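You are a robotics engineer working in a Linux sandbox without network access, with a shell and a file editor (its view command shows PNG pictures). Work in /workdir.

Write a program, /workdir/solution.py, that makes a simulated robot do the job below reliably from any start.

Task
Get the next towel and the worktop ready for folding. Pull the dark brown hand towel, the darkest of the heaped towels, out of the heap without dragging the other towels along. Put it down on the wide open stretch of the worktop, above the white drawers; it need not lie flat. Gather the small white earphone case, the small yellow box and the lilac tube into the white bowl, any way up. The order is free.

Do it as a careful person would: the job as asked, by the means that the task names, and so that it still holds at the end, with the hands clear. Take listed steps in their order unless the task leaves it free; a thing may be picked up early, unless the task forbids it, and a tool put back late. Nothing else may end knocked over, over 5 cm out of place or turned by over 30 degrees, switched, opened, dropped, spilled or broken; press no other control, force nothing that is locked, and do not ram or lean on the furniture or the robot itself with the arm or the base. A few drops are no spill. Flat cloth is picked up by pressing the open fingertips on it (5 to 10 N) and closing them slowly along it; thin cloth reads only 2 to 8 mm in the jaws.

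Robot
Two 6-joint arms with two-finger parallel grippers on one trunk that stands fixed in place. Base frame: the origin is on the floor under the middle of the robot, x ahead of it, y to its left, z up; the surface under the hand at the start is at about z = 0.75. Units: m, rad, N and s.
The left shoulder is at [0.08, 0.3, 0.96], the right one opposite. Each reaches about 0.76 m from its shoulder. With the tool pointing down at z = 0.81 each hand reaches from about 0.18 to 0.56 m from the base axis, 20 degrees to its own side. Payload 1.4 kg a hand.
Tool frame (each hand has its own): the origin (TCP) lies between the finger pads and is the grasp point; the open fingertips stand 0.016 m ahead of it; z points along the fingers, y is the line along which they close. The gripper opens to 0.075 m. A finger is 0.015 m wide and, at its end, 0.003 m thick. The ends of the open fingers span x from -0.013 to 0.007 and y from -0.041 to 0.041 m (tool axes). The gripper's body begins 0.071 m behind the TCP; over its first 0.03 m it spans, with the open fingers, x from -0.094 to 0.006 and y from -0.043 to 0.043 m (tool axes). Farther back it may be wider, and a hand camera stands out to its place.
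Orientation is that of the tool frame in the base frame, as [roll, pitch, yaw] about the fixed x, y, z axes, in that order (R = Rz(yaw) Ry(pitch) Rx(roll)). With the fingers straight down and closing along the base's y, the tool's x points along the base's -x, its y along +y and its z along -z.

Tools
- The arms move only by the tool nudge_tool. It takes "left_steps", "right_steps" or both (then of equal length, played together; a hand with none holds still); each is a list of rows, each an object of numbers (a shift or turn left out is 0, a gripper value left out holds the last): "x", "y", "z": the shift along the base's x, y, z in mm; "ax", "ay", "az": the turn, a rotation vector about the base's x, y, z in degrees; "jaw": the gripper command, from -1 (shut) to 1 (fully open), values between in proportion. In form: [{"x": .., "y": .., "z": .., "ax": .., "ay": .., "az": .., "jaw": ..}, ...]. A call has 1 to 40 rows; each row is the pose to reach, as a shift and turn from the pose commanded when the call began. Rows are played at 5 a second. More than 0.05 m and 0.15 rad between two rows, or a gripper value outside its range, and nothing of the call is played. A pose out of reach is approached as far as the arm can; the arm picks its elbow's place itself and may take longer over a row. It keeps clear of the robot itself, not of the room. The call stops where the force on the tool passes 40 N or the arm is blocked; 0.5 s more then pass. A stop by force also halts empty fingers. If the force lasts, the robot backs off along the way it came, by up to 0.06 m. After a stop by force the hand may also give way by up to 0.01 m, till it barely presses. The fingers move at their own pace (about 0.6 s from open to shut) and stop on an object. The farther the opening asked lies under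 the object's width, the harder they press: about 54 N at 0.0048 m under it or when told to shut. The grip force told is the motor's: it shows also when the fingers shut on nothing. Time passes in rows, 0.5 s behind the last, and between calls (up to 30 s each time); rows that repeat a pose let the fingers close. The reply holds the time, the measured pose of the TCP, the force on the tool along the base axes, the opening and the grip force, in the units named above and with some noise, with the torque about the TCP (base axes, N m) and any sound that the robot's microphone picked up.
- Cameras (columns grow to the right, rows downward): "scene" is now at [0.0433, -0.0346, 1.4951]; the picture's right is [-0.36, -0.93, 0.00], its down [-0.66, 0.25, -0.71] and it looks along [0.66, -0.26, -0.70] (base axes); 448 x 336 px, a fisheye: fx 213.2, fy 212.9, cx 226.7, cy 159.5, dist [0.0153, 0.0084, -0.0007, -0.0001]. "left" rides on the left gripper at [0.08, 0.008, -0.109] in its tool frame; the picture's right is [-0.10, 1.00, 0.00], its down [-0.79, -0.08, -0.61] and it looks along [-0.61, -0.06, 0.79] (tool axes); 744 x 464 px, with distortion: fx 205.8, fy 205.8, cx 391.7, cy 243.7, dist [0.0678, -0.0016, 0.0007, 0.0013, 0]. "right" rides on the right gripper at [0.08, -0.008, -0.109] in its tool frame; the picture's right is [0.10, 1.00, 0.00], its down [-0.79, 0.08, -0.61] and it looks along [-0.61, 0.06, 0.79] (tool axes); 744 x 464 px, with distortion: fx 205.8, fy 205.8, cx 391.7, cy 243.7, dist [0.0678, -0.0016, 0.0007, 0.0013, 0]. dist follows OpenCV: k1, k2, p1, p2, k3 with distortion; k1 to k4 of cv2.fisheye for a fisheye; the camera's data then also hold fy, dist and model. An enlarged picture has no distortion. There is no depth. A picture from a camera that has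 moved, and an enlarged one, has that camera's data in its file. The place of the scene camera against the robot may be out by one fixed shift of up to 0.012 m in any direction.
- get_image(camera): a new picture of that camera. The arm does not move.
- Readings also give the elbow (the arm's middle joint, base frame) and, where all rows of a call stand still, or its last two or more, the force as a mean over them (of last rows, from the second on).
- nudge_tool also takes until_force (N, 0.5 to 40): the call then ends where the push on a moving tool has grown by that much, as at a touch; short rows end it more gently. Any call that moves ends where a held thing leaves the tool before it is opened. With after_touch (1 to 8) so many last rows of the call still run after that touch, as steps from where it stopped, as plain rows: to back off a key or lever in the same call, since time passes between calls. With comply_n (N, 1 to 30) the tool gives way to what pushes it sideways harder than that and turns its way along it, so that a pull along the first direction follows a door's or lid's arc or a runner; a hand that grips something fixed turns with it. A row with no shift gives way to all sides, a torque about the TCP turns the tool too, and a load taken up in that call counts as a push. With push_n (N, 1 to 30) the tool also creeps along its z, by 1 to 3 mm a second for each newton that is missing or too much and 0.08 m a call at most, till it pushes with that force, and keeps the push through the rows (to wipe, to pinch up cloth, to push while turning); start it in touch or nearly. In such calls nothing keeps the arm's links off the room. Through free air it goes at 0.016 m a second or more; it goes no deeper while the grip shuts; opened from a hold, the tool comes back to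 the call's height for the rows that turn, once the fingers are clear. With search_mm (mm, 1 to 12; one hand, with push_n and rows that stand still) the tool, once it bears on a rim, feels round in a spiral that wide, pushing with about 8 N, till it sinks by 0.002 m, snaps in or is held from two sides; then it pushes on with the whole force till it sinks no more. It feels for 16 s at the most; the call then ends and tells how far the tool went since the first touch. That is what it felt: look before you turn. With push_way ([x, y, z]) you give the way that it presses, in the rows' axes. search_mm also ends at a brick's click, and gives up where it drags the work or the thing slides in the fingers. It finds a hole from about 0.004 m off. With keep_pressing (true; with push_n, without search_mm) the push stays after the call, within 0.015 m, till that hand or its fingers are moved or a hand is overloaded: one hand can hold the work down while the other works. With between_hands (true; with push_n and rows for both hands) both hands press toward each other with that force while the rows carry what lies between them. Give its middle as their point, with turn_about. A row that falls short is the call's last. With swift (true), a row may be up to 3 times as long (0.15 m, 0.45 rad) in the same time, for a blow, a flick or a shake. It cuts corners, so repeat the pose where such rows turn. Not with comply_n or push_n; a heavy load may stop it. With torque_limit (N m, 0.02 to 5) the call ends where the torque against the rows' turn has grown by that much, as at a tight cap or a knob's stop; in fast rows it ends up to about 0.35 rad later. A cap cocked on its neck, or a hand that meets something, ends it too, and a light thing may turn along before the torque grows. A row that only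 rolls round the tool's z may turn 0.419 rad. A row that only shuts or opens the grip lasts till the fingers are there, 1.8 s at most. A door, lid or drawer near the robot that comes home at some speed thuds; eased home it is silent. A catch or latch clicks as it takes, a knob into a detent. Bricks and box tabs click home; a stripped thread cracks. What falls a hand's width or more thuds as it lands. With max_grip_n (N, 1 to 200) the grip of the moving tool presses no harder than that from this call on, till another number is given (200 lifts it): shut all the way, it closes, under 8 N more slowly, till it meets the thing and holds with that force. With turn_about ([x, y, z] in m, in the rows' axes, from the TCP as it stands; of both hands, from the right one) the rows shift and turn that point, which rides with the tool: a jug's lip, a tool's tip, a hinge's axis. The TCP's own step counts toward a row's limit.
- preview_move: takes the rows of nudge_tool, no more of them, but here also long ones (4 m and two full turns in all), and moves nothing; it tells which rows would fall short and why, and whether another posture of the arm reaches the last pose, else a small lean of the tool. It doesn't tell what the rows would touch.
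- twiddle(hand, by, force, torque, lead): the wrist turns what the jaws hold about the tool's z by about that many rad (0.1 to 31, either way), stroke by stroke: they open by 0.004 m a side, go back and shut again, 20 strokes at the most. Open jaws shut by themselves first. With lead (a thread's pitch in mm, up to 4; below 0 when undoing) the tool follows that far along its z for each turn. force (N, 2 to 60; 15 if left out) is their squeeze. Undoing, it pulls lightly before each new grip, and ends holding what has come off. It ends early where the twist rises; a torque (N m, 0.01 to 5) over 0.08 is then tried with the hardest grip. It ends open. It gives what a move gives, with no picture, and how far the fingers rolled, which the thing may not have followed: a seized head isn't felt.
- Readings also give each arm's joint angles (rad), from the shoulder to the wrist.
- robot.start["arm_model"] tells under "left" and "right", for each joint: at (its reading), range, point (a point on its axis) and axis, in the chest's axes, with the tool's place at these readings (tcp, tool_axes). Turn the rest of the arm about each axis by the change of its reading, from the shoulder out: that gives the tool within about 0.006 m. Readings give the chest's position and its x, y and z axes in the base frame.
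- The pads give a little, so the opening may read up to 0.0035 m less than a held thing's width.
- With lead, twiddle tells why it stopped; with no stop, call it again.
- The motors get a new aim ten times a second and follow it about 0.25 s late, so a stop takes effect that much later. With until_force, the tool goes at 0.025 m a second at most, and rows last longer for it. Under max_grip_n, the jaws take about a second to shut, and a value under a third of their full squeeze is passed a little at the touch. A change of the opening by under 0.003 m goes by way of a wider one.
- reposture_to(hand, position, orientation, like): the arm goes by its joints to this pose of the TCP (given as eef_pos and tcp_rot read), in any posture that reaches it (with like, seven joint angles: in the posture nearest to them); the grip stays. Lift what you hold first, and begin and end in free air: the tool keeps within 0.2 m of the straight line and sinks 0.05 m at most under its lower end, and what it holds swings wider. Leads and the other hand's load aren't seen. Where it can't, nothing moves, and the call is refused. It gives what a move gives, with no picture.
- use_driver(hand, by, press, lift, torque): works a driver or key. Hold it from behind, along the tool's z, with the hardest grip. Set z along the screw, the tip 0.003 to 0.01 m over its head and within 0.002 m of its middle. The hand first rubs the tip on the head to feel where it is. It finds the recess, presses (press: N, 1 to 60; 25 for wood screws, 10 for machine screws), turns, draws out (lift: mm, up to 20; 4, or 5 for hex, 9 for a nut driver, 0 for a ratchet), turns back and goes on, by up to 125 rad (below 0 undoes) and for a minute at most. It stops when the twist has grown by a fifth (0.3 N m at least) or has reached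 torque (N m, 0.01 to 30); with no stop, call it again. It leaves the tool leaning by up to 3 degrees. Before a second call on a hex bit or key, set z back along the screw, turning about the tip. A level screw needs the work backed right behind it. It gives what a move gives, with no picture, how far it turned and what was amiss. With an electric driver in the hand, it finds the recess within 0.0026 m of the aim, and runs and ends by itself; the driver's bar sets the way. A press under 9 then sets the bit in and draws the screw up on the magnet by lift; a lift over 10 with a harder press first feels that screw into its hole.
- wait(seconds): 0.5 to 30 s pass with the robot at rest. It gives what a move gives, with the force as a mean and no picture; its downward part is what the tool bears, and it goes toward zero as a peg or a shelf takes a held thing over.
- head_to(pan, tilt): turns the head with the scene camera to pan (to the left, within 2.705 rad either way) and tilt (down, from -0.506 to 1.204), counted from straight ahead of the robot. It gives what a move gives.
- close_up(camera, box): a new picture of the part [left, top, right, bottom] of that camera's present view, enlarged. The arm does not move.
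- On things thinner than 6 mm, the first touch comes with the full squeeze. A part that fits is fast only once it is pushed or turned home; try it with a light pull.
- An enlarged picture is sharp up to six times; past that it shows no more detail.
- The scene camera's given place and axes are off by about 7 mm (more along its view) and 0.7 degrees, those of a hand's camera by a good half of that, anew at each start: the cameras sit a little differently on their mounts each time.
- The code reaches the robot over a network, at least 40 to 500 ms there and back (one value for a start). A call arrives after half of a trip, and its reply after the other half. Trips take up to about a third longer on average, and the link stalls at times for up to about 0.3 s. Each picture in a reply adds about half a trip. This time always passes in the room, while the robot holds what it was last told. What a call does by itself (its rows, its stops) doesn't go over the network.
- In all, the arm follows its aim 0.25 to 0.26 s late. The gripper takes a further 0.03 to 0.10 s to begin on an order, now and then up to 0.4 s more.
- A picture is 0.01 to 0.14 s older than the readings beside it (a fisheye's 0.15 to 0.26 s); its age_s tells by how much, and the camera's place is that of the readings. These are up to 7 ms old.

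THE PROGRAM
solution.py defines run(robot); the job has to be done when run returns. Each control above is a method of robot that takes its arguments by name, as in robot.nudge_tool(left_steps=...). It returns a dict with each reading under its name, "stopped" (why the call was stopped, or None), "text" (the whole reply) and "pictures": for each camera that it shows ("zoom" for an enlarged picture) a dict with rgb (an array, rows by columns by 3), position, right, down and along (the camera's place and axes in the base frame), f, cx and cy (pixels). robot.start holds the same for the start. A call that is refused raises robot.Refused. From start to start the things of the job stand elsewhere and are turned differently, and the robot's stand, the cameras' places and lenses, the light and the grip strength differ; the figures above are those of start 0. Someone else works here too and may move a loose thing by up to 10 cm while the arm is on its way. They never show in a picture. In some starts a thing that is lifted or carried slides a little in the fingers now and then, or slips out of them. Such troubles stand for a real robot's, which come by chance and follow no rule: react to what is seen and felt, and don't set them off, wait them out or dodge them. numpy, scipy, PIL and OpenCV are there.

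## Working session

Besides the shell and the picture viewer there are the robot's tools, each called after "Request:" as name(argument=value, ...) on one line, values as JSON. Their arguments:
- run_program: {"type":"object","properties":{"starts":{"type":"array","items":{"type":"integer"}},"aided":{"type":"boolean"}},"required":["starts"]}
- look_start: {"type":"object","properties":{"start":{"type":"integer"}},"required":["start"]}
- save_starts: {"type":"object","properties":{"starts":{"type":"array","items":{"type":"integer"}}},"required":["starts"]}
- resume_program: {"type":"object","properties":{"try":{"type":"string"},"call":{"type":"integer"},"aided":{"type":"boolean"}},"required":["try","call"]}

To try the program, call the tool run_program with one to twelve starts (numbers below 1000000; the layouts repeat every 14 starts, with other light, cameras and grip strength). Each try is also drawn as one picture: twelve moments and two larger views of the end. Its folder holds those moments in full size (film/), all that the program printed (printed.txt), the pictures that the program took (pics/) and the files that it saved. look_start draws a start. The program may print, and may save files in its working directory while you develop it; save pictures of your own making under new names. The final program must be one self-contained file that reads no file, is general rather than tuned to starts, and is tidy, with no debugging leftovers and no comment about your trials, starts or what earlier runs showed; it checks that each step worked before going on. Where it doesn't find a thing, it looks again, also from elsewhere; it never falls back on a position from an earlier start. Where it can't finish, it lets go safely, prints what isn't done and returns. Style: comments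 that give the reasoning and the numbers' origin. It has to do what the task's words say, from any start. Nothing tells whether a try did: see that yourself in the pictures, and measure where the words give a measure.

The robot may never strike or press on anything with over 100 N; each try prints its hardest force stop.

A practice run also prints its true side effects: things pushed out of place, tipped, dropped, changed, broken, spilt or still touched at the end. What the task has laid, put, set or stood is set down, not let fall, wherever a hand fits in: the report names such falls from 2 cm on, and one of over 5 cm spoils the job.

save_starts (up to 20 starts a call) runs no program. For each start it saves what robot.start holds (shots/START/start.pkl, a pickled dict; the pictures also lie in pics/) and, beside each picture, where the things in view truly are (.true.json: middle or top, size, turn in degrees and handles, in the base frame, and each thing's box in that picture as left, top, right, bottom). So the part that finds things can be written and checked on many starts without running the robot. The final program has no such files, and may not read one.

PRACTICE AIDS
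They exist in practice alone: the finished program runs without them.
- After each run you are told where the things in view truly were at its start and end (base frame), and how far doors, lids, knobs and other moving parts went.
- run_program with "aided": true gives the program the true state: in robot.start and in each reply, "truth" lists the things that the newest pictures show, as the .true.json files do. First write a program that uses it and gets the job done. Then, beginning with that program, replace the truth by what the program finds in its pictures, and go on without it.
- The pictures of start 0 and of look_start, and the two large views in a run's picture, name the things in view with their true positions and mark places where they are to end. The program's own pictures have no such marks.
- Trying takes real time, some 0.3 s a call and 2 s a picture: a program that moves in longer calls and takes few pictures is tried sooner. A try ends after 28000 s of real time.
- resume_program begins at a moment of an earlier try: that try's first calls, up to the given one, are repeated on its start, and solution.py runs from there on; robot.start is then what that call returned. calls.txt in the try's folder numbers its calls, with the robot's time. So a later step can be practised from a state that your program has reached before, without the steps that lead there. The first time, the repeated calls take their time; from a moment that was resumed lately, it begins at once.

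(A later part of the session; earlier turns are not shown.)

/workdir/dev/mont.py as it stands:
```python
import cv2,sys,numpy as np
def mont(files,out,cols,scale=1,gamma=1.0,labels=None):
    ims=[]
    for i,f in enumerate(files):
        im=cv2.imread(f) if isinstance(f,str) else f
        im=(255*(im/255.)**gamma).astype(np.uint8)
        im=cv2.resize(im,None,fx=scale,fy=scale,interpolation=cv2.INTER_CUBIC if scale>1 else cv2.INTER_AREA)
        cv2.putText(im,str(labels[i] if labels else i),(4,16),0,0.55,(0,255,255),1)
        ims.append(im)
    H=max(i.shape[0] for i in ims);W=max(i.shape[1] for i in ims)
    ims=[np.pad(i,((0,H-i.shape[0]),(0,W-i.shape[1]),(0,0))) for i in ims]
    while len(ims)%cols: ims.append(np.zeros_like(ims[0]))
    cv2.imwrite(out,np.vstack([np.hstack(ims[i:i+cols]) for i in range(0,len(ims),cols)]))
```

View /workdir/view/a.png

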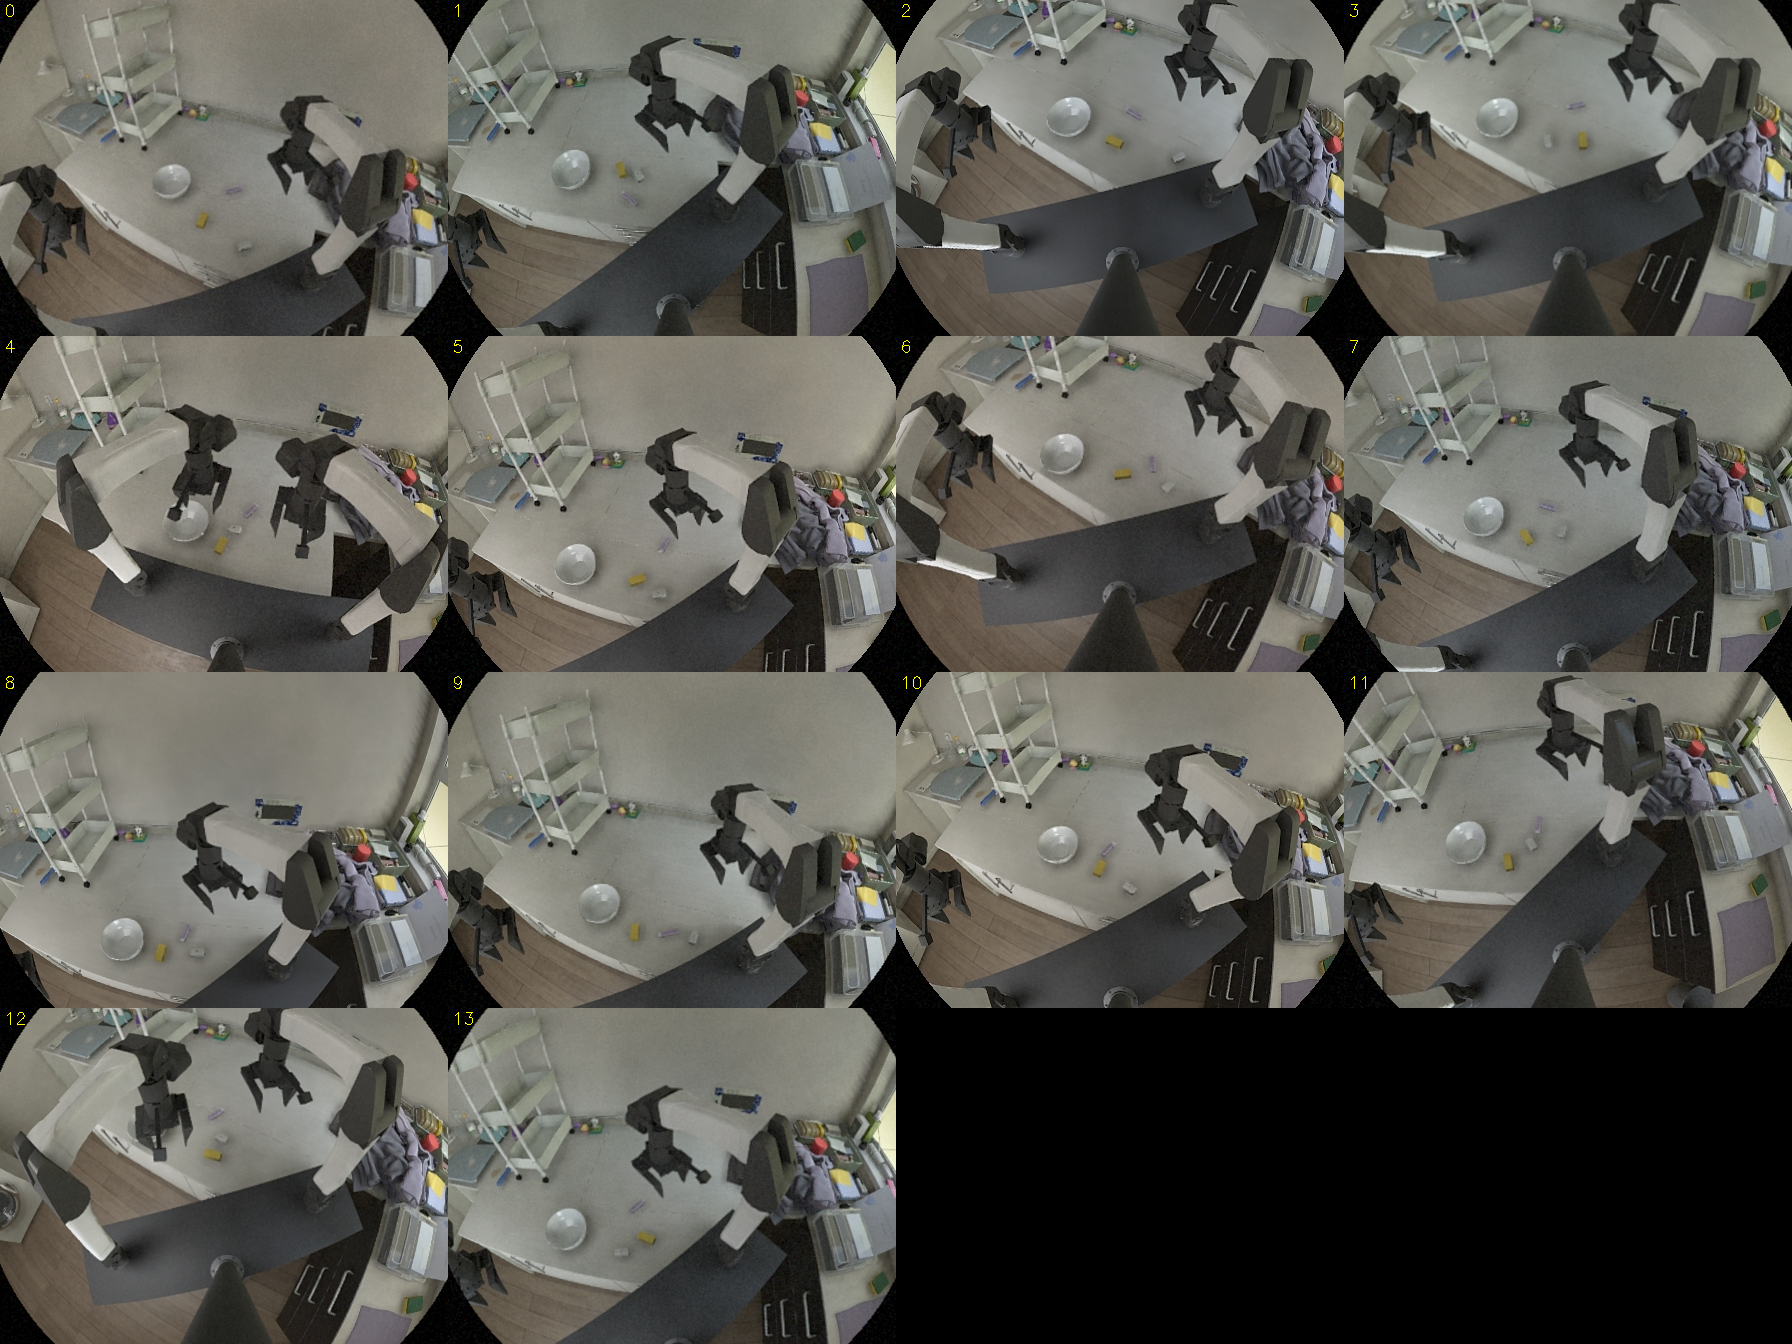

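View /workdir/view/b.png

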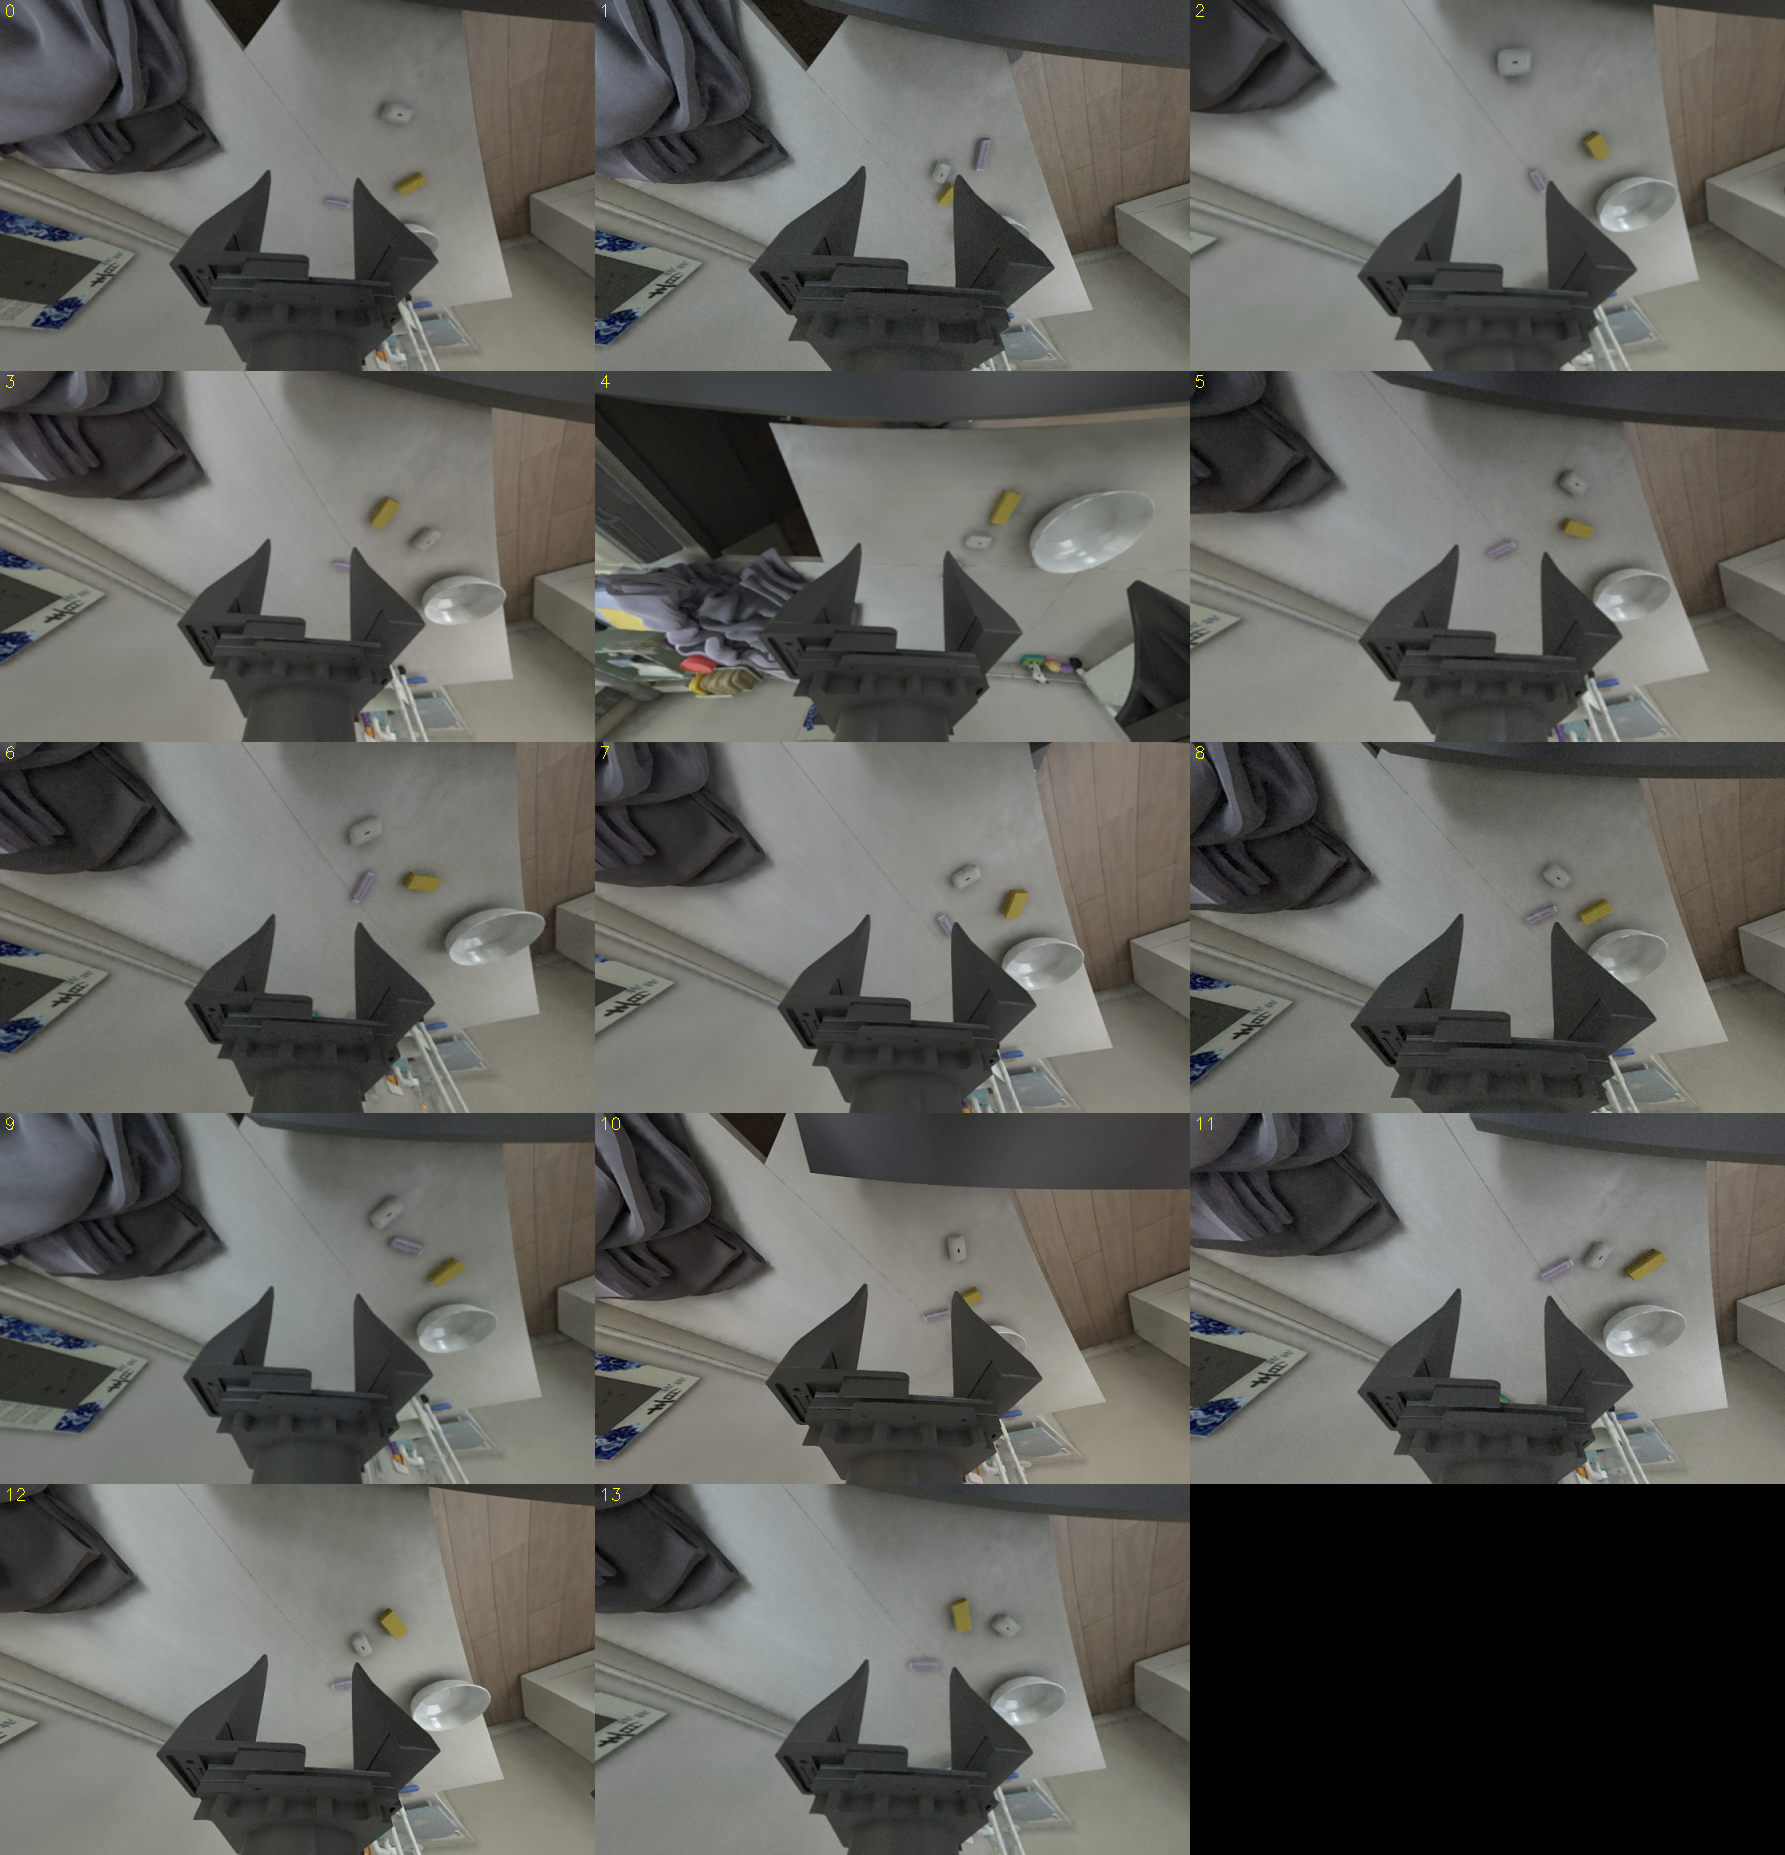

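```bash
cd /workdir; cat > dev/base.py <<'E'
import numpy as np, cv2, pickle, time
from scipy.spatial.transform import Rotation as Rot
np.set_printoptions(precision=4, suppress=True, linewidth=160)
def rpy(v): return Rot.from_euler('xyz', v).as_matrix()
def rv(v): return Rot.from_rotvec(v).as_matrix()
def unit(v):
    v=np.asarray(v,float); return v/np.linalg.norm(v)
DOWN=np.diag([-1.,1.,-1.])
def tool(yaw,lean=0.,lean_dir=None):
    """yaw: heading in which the camera looks (camera sits on the opposite side)."""
    R=rv([0,0,yaw])@DOWN
    d=yaw if lean_dir is None else lean_dir
    return rv(lean*np.array([np.sin(d),-np.cos(d),0]))@R
class Bot:
    def __init__(s,robot):
        s.r=robot; s.last=robot.start; s.log=[]
        s.cmd={h:s.pose(h) for h in('left','right')}
    def pose(s,h): return np.array(s.last[h+'_eef_pos']),rpy(s.last[h+'_tcp_rot'])
    def rows(s,h,p,R,jaw=None,step=0.04,turn=0.13,hold=0):
        p0,R0=s.cmd[h]; d=np.array(p)-p0; w=Rot.from_matrix(R@R0.T).as_rotvec()
        n=max(1,int(np.ceil(max(np.linalg.norm(d)/step,np.linalg.norm(w)/turn))))
        out=[]
        for k in list(range(1,n+1))+[n]*hold:
            a=k/n; r=dict(zip(('x','y','z','ax','ay','az'),map(float,np.r_[d*a*1000,np.degrees(w)*a])))
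            if jaw is not None: r['jaw']=jaw
            out.append(r)
        return out
    def go(s,h,p,R=None,jaw=None,step=0.04,turn=0.13,hold=0,**kw):
        R=s.cmd[h][1] if R is None else R
        rows=s.rows(h,p,R,jaw,step,turn,hold)
        s.last=s.r.nudge_tool(**{h+'_steps':rows},**kw)
        s.cmd[h]=(np.array(p,float),R)
        q,Q=s.pose(h)
        print(f"go {h} t={s.last['time_s']} cmd",np.array(p),'err mm',np.round((q-p)*1000,1),'deg',np.round(np.degrees(Rot.from_matrix(Q@R.T).as_rotvec()),1),'F',s.last[h+'_ft_force'],'w',s.last[h+'_width'],'g',s.last[h+'_finger_force'],'stop',s.last['stopped'])
        if s.last['stopped']: s.cmd[h]=s.pose(h)
        return s.last
    def keep(s,tag,rep):
        s.log.append((tag,rep)); return rep
    def save(s): pickle.dump(s.log,open('log.pkl','wb'))
E
cat > dev/exp1.py <<'E'
def run(robot):
    b=Bot(robot)
    r=b.go('right',[0.30,-0.45,1.0],tool(-0.7)); print(r['text']); print(r.keys(), r['pictures'].keys())
    r=b.go('right',[0.30,-0.55,0.97],tool(-1.3))
    b.keep('a',robot.get_image(camera='right'))
    r=b.keep('b',robot.close_up(camera='right',box=[200,40,560,264])); print(r['text']); print({k:(v if k!='rgb' else v.shape) for k,v in r['pictures']['zoom'].items()})
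    r=b.go('right',[0.10,-0.55,1.08],tool(-1.5))
    r=robot.head_to(pan=-0.8,tilt=0.9); print(r['text'], r['pictures'].keys())
    b.keep('c',robot.get_image(camera='scene'))
    r=b.keep('d',robot.close_up(camera='scene',box=[200,80,360,200])); print(r['text']); print({k:(v if k!='rgb' else v.shape) for k,v in r['pictures']['zoom'].items()})
    r=robot.head_to(pan=-0.3,tilt=0.95)
    b.keep('c',robot.get_image(camera='scene'))
    r=b.keep('d',robot.close_up(camera='scene',box=[130,80,330,230])); print({k:(v if k!='rgb' else v.shape) for k,v in r['pictures']['zoom'].items()})
    r=b.keep('d',robot.close_up(camera='scene',box=[190,150,270,210]))
    r=robot.preview_move(right_steps=[dict(x=900)]); print(r)
    b.save()
E
cat dev/base.py dev/exp1.py > solution.py
```

```text
(no output)
```

Request:
run_program(starts=[0], aided=true)

```text
start 0: the program ran to its end; ended at 10 s after 13 calls; force stops 0; side effects: none; picture: runs/002_start0/film.png
truly, at the start (base frame, m): dark brown hand towel middle [0.38, -0.735, 0.763], its own corners [[0.344, -0.887, 0.753], [0.214, -0.615, 0.754], [0.214, -0.685, 0.754], [0.312, -0.89, 0.759]], 27% lying open; folding top top [0.644, -0.276, 0.75], turned -135.0 degrees; white earphone case middle [0.285, -0.19, 0.763], turned -94.0 degrees; white bowl middle [0.643, -0.007, 0.781], turned -120.0 degrees; yellow plaster box middle [0.438, -0.081, 0.763], turned 50.0 degrees; lilac hand cream tube middle [0.531, -0.249, 0.758], turned 174.0 degrees; slate grey hand towel middle [0.242, -0.699, 0.816], its own corners [[0.383, -0.777, 0.837], [0.122, -0.541, 0.735], [0.052, -0.669, 0.819], [0.264, -0.922, 0.753]], 26% lying open; top white drawer unit drawer middle [0.424, -0.24, 0.639],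 slid to 0.0 (shut 0.0, open 0.475)
truly, at the end (base frame, m): dark brown hand towel middle [0.38, -0.735, 0.763], its own corners [[0.344, -0.887, 0.753], [0.214, -0.615, 0.754], [0.214, -0.685, 0.754], [0.312, -0.89, 0.759]], 27% lying open; folding top top [0.644, -0.276, 0.75], turned -135.0 degrees; white earphone case middle [0.285, -0.19, 0.763], turned -94.0 degrees; white bowl middle [0.643, -0.007, 0.781], turned -120.0 degrees; yellow plaster box middle [0.438, -0.081, 0.763], turned 50.0 degrees; lilac hand cream tube middle [0.531, -0.249, 0.758], turned 174.0 degrees; slate grey hand towel middle [0.242, -0.699, 0.816], its own corners [[0.383, -0.777, 0.837], [0.122, -0.541, 0.735], [0.052, -0.669, 0.819], [0.264, -0.922, 0.753]], 26% lying open; dark mauve bath towel middle [0.212, -0.769, 0.792], its own corners [[0.428, -0.809, 0.778], [-0.001, -0.757, 0.753], [0.014, -0.663, 0.808], [0.435, -0.705, 0.849]], 11% lying open; mauve grey bath towel middle [0.188, -0.851, 0.827], its own corners [[0.443, -0.84, 0.808], [-0.022, -0.706, 0.81], [-0.044, -0.788, 0.808], [0.432, -0.806, 0.881]], 13% lying open; black brush case middle [-0.107, -0.614, 0.788], turned -135.0 degrees; clear box lid middle [-0.166, -0.666, 0.833], turned to -0.0 degrees (shut 0.0, open 100.0); grey make-up box middle [-0.153, -0.659, 0.786], turned -135.0 degrees; clear storage box middle [-0.165, -0.667, 0.79], turned -135.0 degrees
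truly, parts that move: top white drawer unit drawer slides from 0 (shut) to 475 (open) mm: 0 at the start, 0 to 0 on the way, 0 at the end; clear box lid turns from 0 (shut) to 100 (open) degrees: -0 at the start, -0 to -0 on the way, -0 at the end
top_z': 0.789, 'own_corners': [[0.344, -0.887, 0.753], [0.214, -0.615, 0.754], [0.214, -0.685, 0.754], [0.312, -0.89, 0.759]], 'lies_open': 0.27}, {'name': 'folding top', 'top': [0.644, -0.276, 0.75], 'size': [0.76, 0.66], 'yaw': -135.0}, {'name': 'white earphone case', 'centre': [0.285, -0.19, 0.763], 'size': [0.052, 0.031, 0.027], 'yaw': -94.0, 'tilt': 0, 'foot_top_z': [0.75, 0.777]}, {'name': 'white bowl', 'centre': [0.643, -0.007, 0.781], 'size': [0.17, 0.166, 0.061], 'yaw': -120.0, 'tilt': 0, 'foot_top_z': [0.75, 0.811]}, {'name': 'yellow plaster box', 'centre': [0.438, -0.081, 0.763], 'size': [0.028, 0.06, 0.026], 'yaw': 50.0, 'tilt': 0, 'foot_top_z': [0.75, 0.776]}, {'name': 'lilac hand cream tube', 'centre': [0.531, -0.249, 0.758], 'size': [0.021, 0.075, 0.016], 'yaw': 174.0, 'tilt': 0, 'foot_top_z': [0.75, 0.766]}, {'name': 'slate grey hand towel', 'centre': [0.242, -0.699, 0.816], 'corners': [[0.264, -0.922, 0.753], [0.406, -0.804, 0.84], [0.122, -0.541, 0.735], [0.053, -0.783, 0.821]], 'top_z': 0.888, 'own_corners': [[0.383, -0.777, 0.837], [0.122, -0.541, 0.735], [0.052, -0.669, 0.819], [0.264, -0.922, 0.753]], 'lies_open': 0.26}, {'name': 'dark mauve bath towel', 'centre': [0.212, -0.769, 0.792], 'corners': [[0.45, -0.832, 0.795], [0.435, -0.705, 0.849], [0.013, -0.662, 0.799], [-0.022, -0.778, 0.78]], 'top_z': 0.851, 'own_corners': [[0.428, -0.809, 0.778], [-0.001, -0.757, 0.753], [0.014, -0.663, 0.808], [0.435, -0.705, 0.849]], 'lies_open': 0.11}, {'name': 'mauve grey bath towel', 'centre': [0.188, -0.851, 0.827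], 'corners': [[0.467, -0.913, 0.843], [0.432, -0.806, 0.881], [0.003, -0.671, 0.868], [-0.058, -0.849, 0.756]], 'top_z': 0.895, 'own_corners': [[0.443, -0.84, 0.808], [-0.022, -0.706, 0.81], [-0.044, -0.788, 0.808], [0.432, -0.806, 0.881]], 'lies_open': 0.13}, {'name': 'black brush case', 'centre': [-0.107, -0.614, 0.788], 'size': [0.062, 0.22, 0.068], 'yaw': -135.0, 'tilt': 0, 'foot_top_z': [0.754, 0.822]}, {'name': 'clear box lid', 'centre': [-0.166, -0.666, 0.833], 'handles': [[-0.259, -0.573, 0.833]], 'moves': 'turns', 'axis': [0.71, 0.71, 0.0], 'pivot': [-0.074, -0.757, 0.832], 'now': -0.0, 'shut_open': [0.0, 100.0]}, {'name': 'grey make-up box', 'centre': [-0.153, -0.659, 0.786], 'size': [0.056, 0.21, 0.064], 'yaw': -135.0, 'tilt': 0, 'foot_top_z': [0.754, 0.818]}, {'name': 'clear storage box', 'centre': [-0.165, -0.667, 0.79], 'size': [0.232, 0.25, 0.08], 'yaw': -135.0, 'tilt': 0, 'foot_top_z': [0.75, 0.83]}], 'pictures': {}}
```

```bash
cd /workdir; ls -R runs/002_start0; cut -c1-700 runs/002_start0/printed.txt | head -120; cat runs/002_start0/calls.txt | cut -c1-200
```

```text
runs/002_start0:
calls.txt
film
film.png
log.pkl
pics
printed.txt
solution.py

runs/002_start0/film:
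00_0s.png
01_0s.png
02_6s.png
03_6s.png
04_6s.png
05_7s.png
06_7s.png
07_9s.png
08_9s.png
09_9s.png
10_10s.png
11_10s.png

runs/002_start0/pics:
000_left.json
000_left.png
000_right.json
000_right.png
000_scene.json
000_scene.png
003_right.json
003_right.png
004_zoom.json
004_zoom.png
008_scene.json
008_scene.png
009_zoom.json
009_zoom.png
011_scene.json
011_scene.png
012_zoom.json
012_zoom.png
013_zoom.json
013_zoom.png
go right t=1.8 cmd [ 0.3  -0.45  1.  ] err mm [-2.   0.8  0. ] deg [-0.2  0.   0.5] F [-1.0, 1.7, -1.4] w 0.075 g 0.1 stop None
time_s: 1.8
left_eef_pos: [0.3058, 0.2981, 1.0097]
left_tcp_rot: [-3.136, 0.003, 3.133]
left_ft_force: [0.5, -0.3, 0.0]
left_ft_torque: [0.03, 0.0, -0.04]
left_width: 0.075
left_finger_force: 0.1
left_joint angles: [0.005, 0.07, 0.0, 1.635, 1.435, 1.566, -0.005]
left_elbow: [0.098, 0.3002, 1.223]
right_eef_pos: [0.298, -0.4492, 1.0]
right_tcp_rot: [-3.138, 0.002, 2.45]
right_ft_force: [-1.0, 1.7, -1.4]
right_ft_torque: [0.02, 0.06, 0.04]
right_width: 0.075
right_finger_force: 0.1
right_joint angles: [-0.576, 0.201, 0.0, 1.524, 1.415, 1.574, 0.115]
right_elbow: [0.1211, -0.3401, 1.2188]
right joints allow a turn about the tool's z of: [1.92, -2.269]
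chest position: [-0.0001, 0.0, 0.96]
chest axes: [[1.0, 0.0, 0.0], [0.0, 1.0, 0.0], [0.0, 0.0, 1.0]]
head pan, tilt: [-0.37, 0.782]
dict_keys(['stopped', 'text', 'time_s', 'left_eef_pos', 'left_tcp_rot', 'left_ft_force', 'left_ft_torque', 'left_width', 'left_finger_force', 'left_joint angles', 'left_elbow', 'right_eef_pos', 'right_tcp_rot', 'right_ft_force', 'right_ft_torque', 'right_width', 'right_finger_force', 'right_joint angles', 'right_elbow', "right joints allow a turn about the tool's z of", 'chest position', 'chest axes', 'head pan, tilt', 'truth', 'pictures']) dict_keys([])
go right t=3.5 cmd [ 0.3  -0.55  0.97] err mm [-1.3  2.   0.2] deg [-0.1  0.1  0.5] F [0.8, -1.1, -0.2] w 0.075 g 0.0 stop None
2.16 times; it has an f, cx and cy of its own
{'position': array([ 0.2695, -0.4732,  1.0795]), 'right': array([ 0.9316,  0.3635, -0.0024]), 'down': array([ 0.289 , -0.7364,  0.6117]), 'along': array([ 0.2206, -0.5705, -0.7911]), 'f': 445.4, 'cx': 395.2, 'cy': 417.4, 'age_s': 0.141, 'rgb': (462, 744, 3)}
go right t=5.6 cmd [ 0.1  -0.55  1.08] err mm [ 91.6  -3.2 -53.1] deg [-0.3  0.3  4.9] F [1.9, -3.6, 2.6] w 0.075 g 0.1 stop None
time_s: 7.0
left_eef_pos: [0.3058, 0.2981, 1.0097]
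left_tcp_rot: [-3.136, 0.003, 3.133]
left_ft_force: [-0.3, 0.0, -0.6]
left_ft_torque: [0.03, -0.01, 0.03]
left_width: 0.075
left_finger_force: 0.0
left_joint angles: [0.005, 0.07, 0.0, 1.635, 1.435, 1.566, -0.005]
left_elbow: [0.098, 0.3002, 1.223]
right_eef_pos: [0.1916, -0.5532, 1.0269]
right_tcp_rot: [-3.136, 0.005, 1.728]
right_ft_force: [1.4, -3.6, 1.5]
right_ft_torque: [-0.05, 0.0, -0.04]
right_width: 0.075
right_finger_force: 0.1
right_joint angles: [-1.131, 0.227, 0.0, 1.384, 1.527, 1.576, 0.283]
right_elbow: [0.094, -0.372, 1.217]
chest position: [-0.0001, 0.0, 0.96]
chest axes: [[1.0, 0.0, 0.0], [0.0, 1.0, 0.0], [0.0, 0.0, 1.0]]
head pan, tilt: [-0.799, 0.899] dict_keys([])
2.37 times; it has an f, cx and cy of its own
{'position': array([ 0.0154, -0.0631,  1.4843]), 'right': array([-0.7165, -0.6976,  0.    ]), 'down': array([-0.5462,  0.561 , -0.622 ]), 'along': array([ 0.4339, -0.4457, -0.783 ]), 'f': 505.4, 'cx': 66.3, 'cy': 282.1, 'age_s': 0.194, 'rgb': (448, 448, 3)}
{'position': array([ 0.0346, -0.0249,  1.4799]), 'right': array([-0.2949, -0.9555,  0.    ]), 'down': array([-0.7774,  0.24  , -0.5814]), 'along': array([ 0.5556, -0.1715, -0.8136]), 'f': 422.2, 'cx': 215.2, 'cy': 234.9, 'age_s': 0.209, 'rgb': (448, 448, 3)}
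{'stopped': None, 'text': 'right hand would fall short: row 1 (row 1: joint 4 at its end (1 is at the shoulder); short by 0.87 m and 0.0 rad; no clear posture reaches the last pose from here)', 'right hand would fall short': 'row 1 (row 1: joint 4 at its end (1 is at the shoulder); short by 0.87 m and 0.0 rad; no clear posture reaches the last pose from here)', 'truth': [{'name': 'dark brown hand towel', 'centre': [0.38, -0.735, 0.763], 'corners': [[0.492, -0.883, 0.779], [0.398, -0.547, 0.766], [0.214, -0.615, 0.754], [0.312, -0.89, 0.759]], 'top_z': 0.789, 'own_corners': [[0.344, -0.887, 0.753], [0.214, -0.615, 0.754], [0.214, -0.685, 0.754], [0.312, -0.89, 0.759]], 'lies_open': 0.27}, {'n
1 1.8 s nudge_tool
2 3.5 s nudge_tool
3 3.7 s get_image
4 4.0 s close_up
5 5.6 s nudge_tool
6 7.0 s head_to
7 7.2 s get_image
8 7.5 s close_up
9 9.1 s head_to
10 9.2 s get_image
11 9.5 s close_up
12 9.8 s close_up
13 10.0 s preview_move
```

View /workdir/runs/002_start0/film.png

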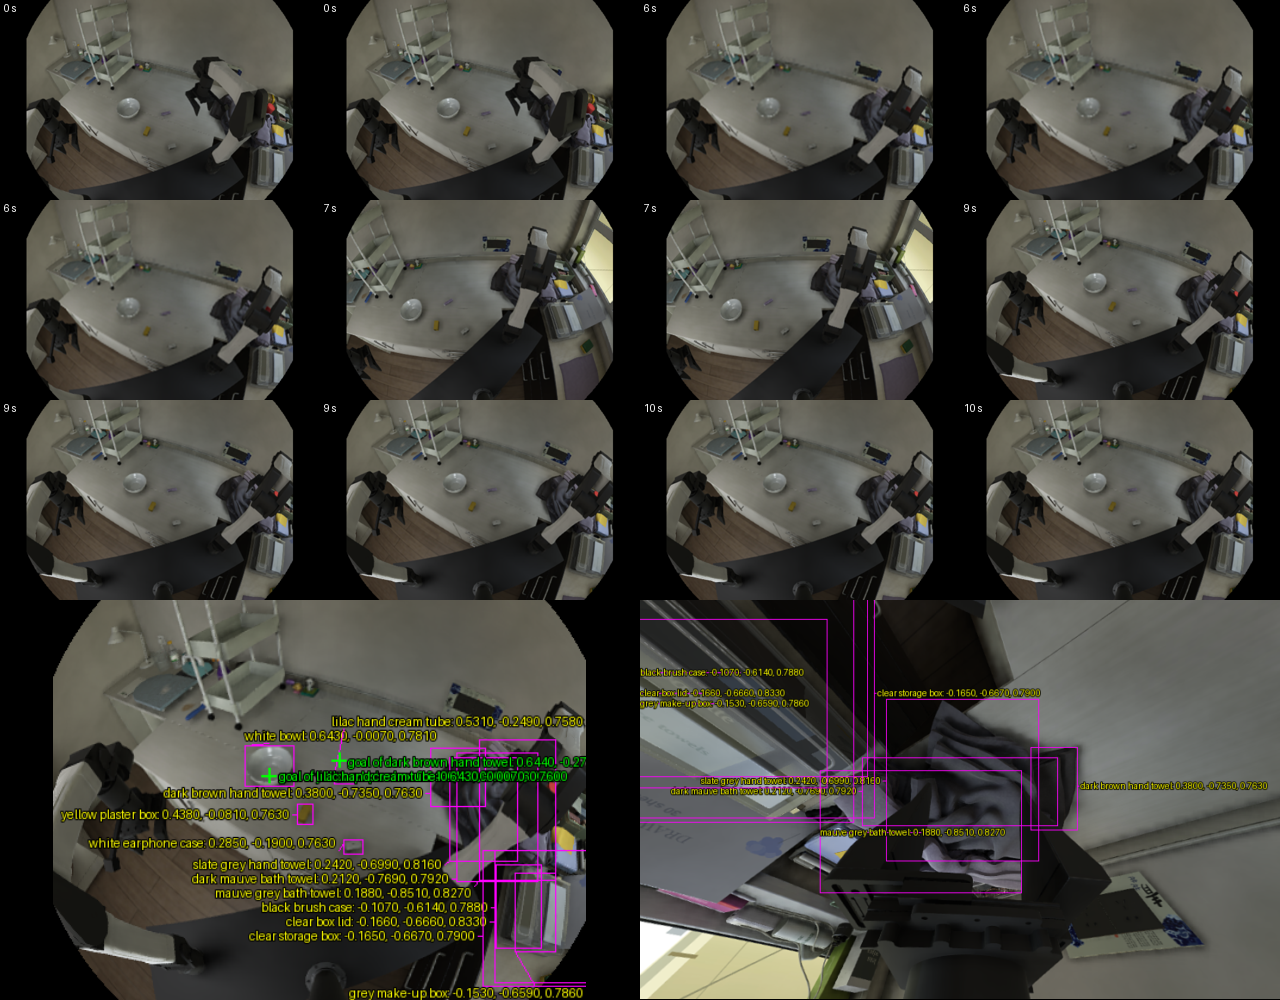

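```bash
cd /workdir; python3 -c "
import sys;sys.path.insert(0,'dev')
from mont import mont
d='runs/002_start0/pics/'
mont([d+f for f in ['003_right.png','004_zoom.png','009_zoom.png','012_zoom.png','013_zoom.png','008_scene.png']],'view/a.png',2,1.1,0.65)
"
```

```text
(no output)
```

View /workdir/view/a.png

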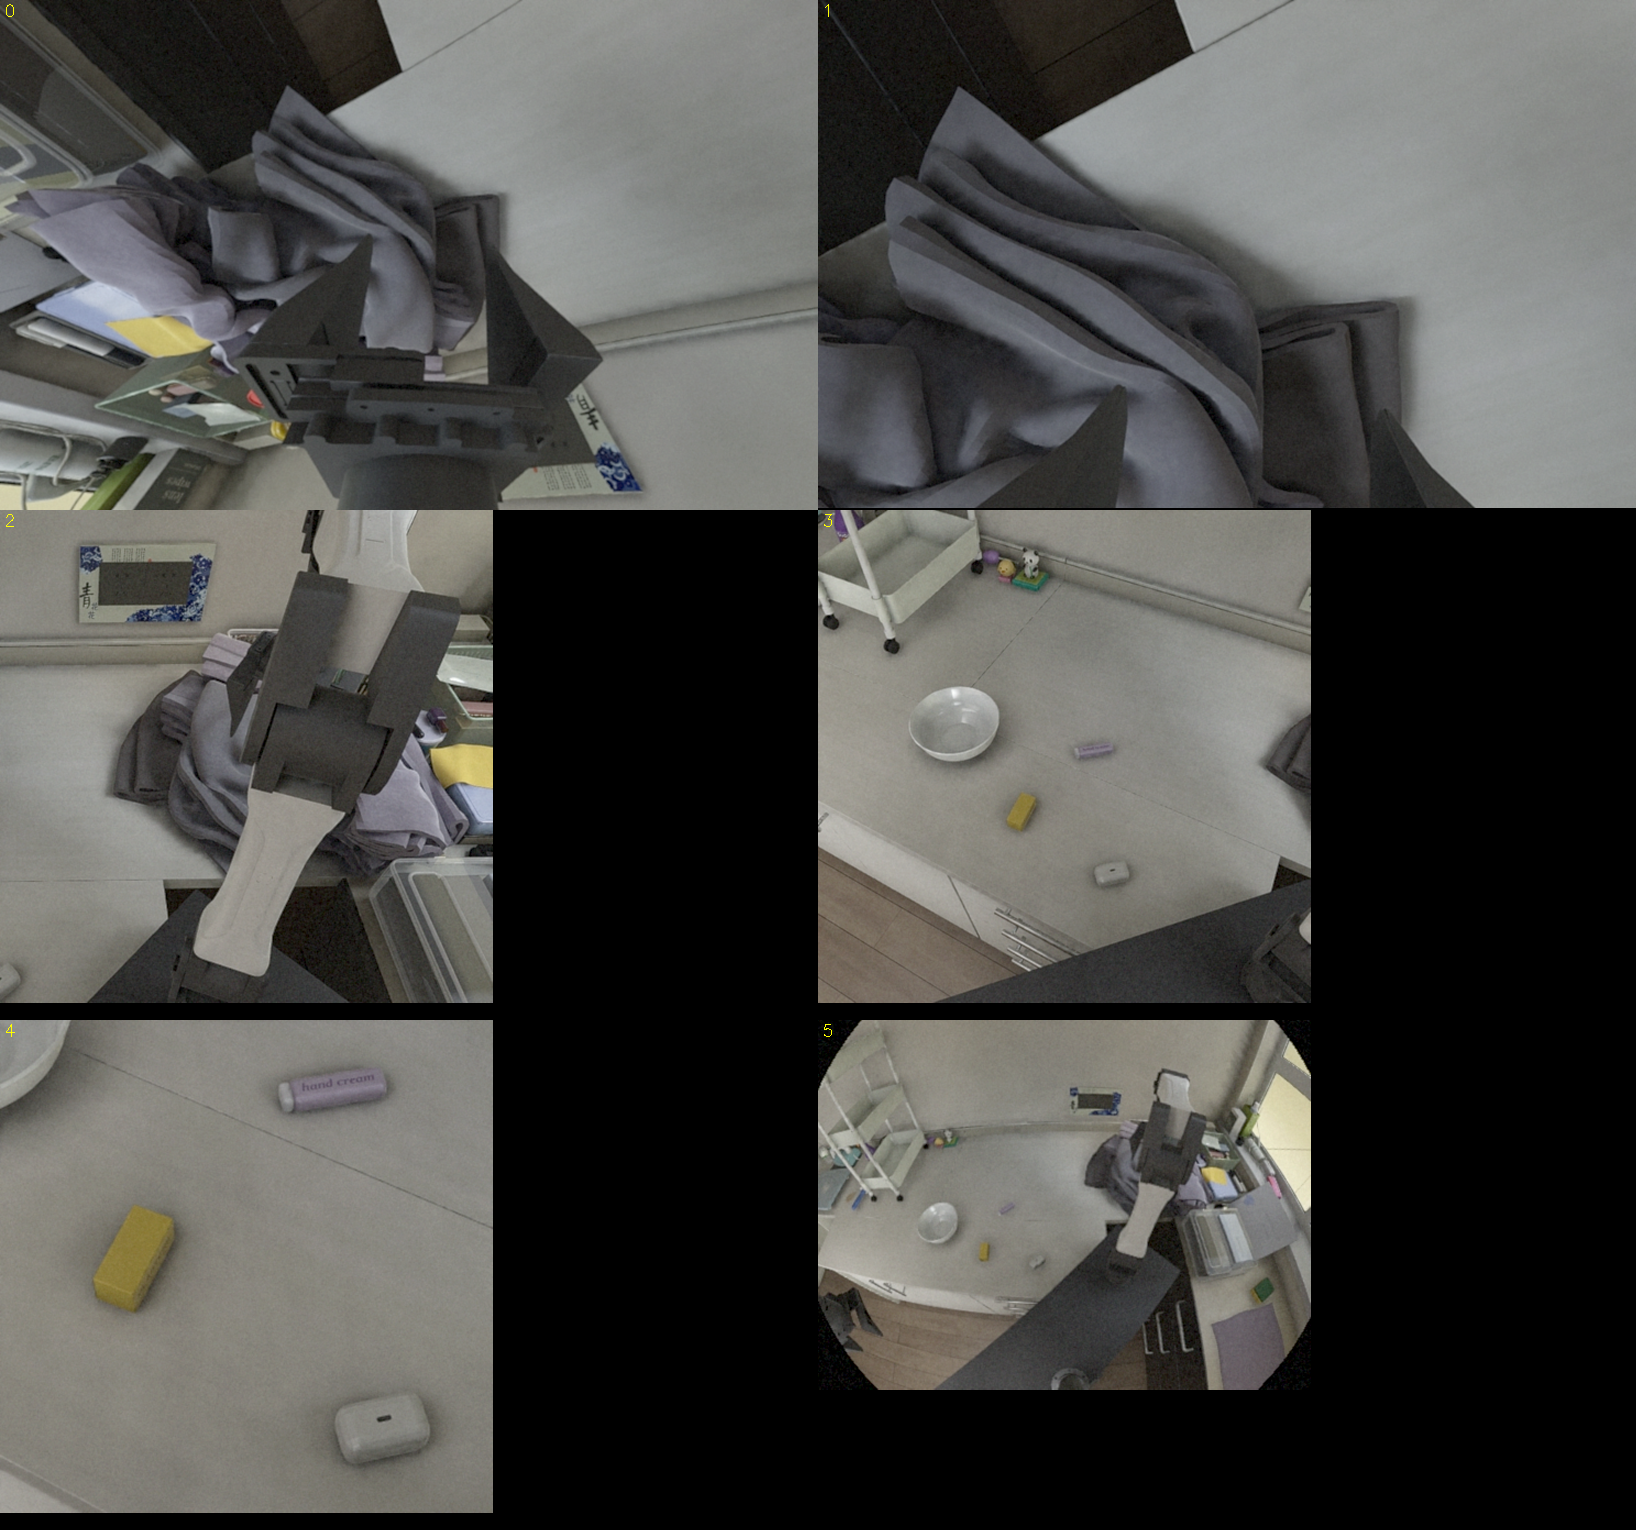

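```bash
cd /workdir; cat > dev/geo.py <<'E'
import numpy as np, cv2, json, pickle
def project(pic,P):
    P=np.asarray(P,float); d=P-np.asarray(pic['position'])
    x,y,z=d@np.asarray(pic['right']),d@np.asarray(pic['down']),d@np.asarray(pic['along'])
    m=pic.get('model'); fy=pic.get('fy',pic['f'])
    if m=='fisheye':
        r=np.hypot(x,y)+1e-12; t=np.arctan2(r,z); k=pic['dist']
        s=t*(1+k[0]*t**2+k[1]*t**4+k[2]*t**6+k[3]*t**8)/r; u,v=x*s,y*s
    else:
        z=np.where(z>1e-3,z,np.nan); u,v=x/z,y/z
        if m=='radial':
            k1,k2,p1,p2,k3=pic['dist']; r2=u*u+v*v; r2=np.where(r2<6,r2,np.nan); g=1+k1*r2+k2*r2**2+k3*r2**3
            u,v=u*g+2*p1*u*v+p2*(r2+2*u*u),v*g+p1*(r2+2*v*v)+2*p2*u*v
    return np.stack([pic['cx']+pic['f']*u,pic['cy']+fy*v],-1)
def ortho(pic,x0,x1,y0,y1,z=0.75,res=0.001):
    X,Y=np.meshgrid(np.arange(x1,x0,-res),np.arange(y1,y0,-res),indexing='ij')
    uv=np.nan_to_num(project(pic,np.stack([X,Y,X*0+z],-1)),nan=-99).astype(np.float32)
    return cv2.remap(pic['rgb'],uv[...,0],uv[...,1],cv2.INTER_LINEAR)
def load(f):
    p=json.load(open(f[:-4]+'.json')); p['rgb']=cv2.imread(f)[...,::-1].copy(); return p
def grid(im,x0,x1,y0,y1,res,step=0.1):
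    im=im.copy()
    for x in np.arange(np.ceil(x0/step)*step,x1,step):
        r=int((x1-x)/res); cv2.line(im,(0,r),(im.shape[1],r),(0,120,120),1); cv2.putText(im,'%.2f'%x,(2,r-2),0,.4,(255,255,0))
    for y in np.arange(np.ceil(y0/step)*step,y1,step):
        c=int((y1-y)/res); cv2.line(im,(c,0),(c,im.shape[0]),(0,120,120),1); cv2.putText(im,'%.2f'%y,(c+2,12),0,.4,(255,255,0))
    return im
E
python3 -c "
import sys;sys.path.insert(0,'dev')
from geo import *
from mont import mont
d='runs/002_start0/pics/'
o=[]
B=(0.05,0.75,-1.0,-0.3)
for f in ['009_zoom.png','003_right.png']:
    im=grid(ortho(load(d+f),*B,z=0.76),*B,0.001)
    for p in [[0.492, -0.883, 0.779], [0.398, -0.547, 0.766], [0.214, -0.615, 0.754], [0.312, -0.89, 0.759]]:
        cv2.circle(im,(int((B[3]-p[1])/0.001),int((B[1]-p[0])/0.001)),4,(255,0,0),-1)
    o.append(im[...,::-1])
B=(-0.1,1.2,-0.9,0.5)
im=grid(ortho(load(d+'011_scene.png'),*B,z=0.75,res=0.002),*B,0.002)
c=np.array([0.644,-0.276]);u=np.array([-.7071,-.7071]);v=np.array([.7071,-.7071])
pts=np.array([c+a*.38*u+b*.33*v for a,b in((1,1),(1,-1),(-1,-1),(-1,1))])
cv2.polylines(im,[np.int32(np.c_[(B[3]-pts[:,1])/.002,(B[1]-pts[:,0])/.002])],True,(0,255,0))
o.append(im[...,::-1])
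mont(o,'view/a.png',2,1,0.65)
"
```

```text
(no output)
```

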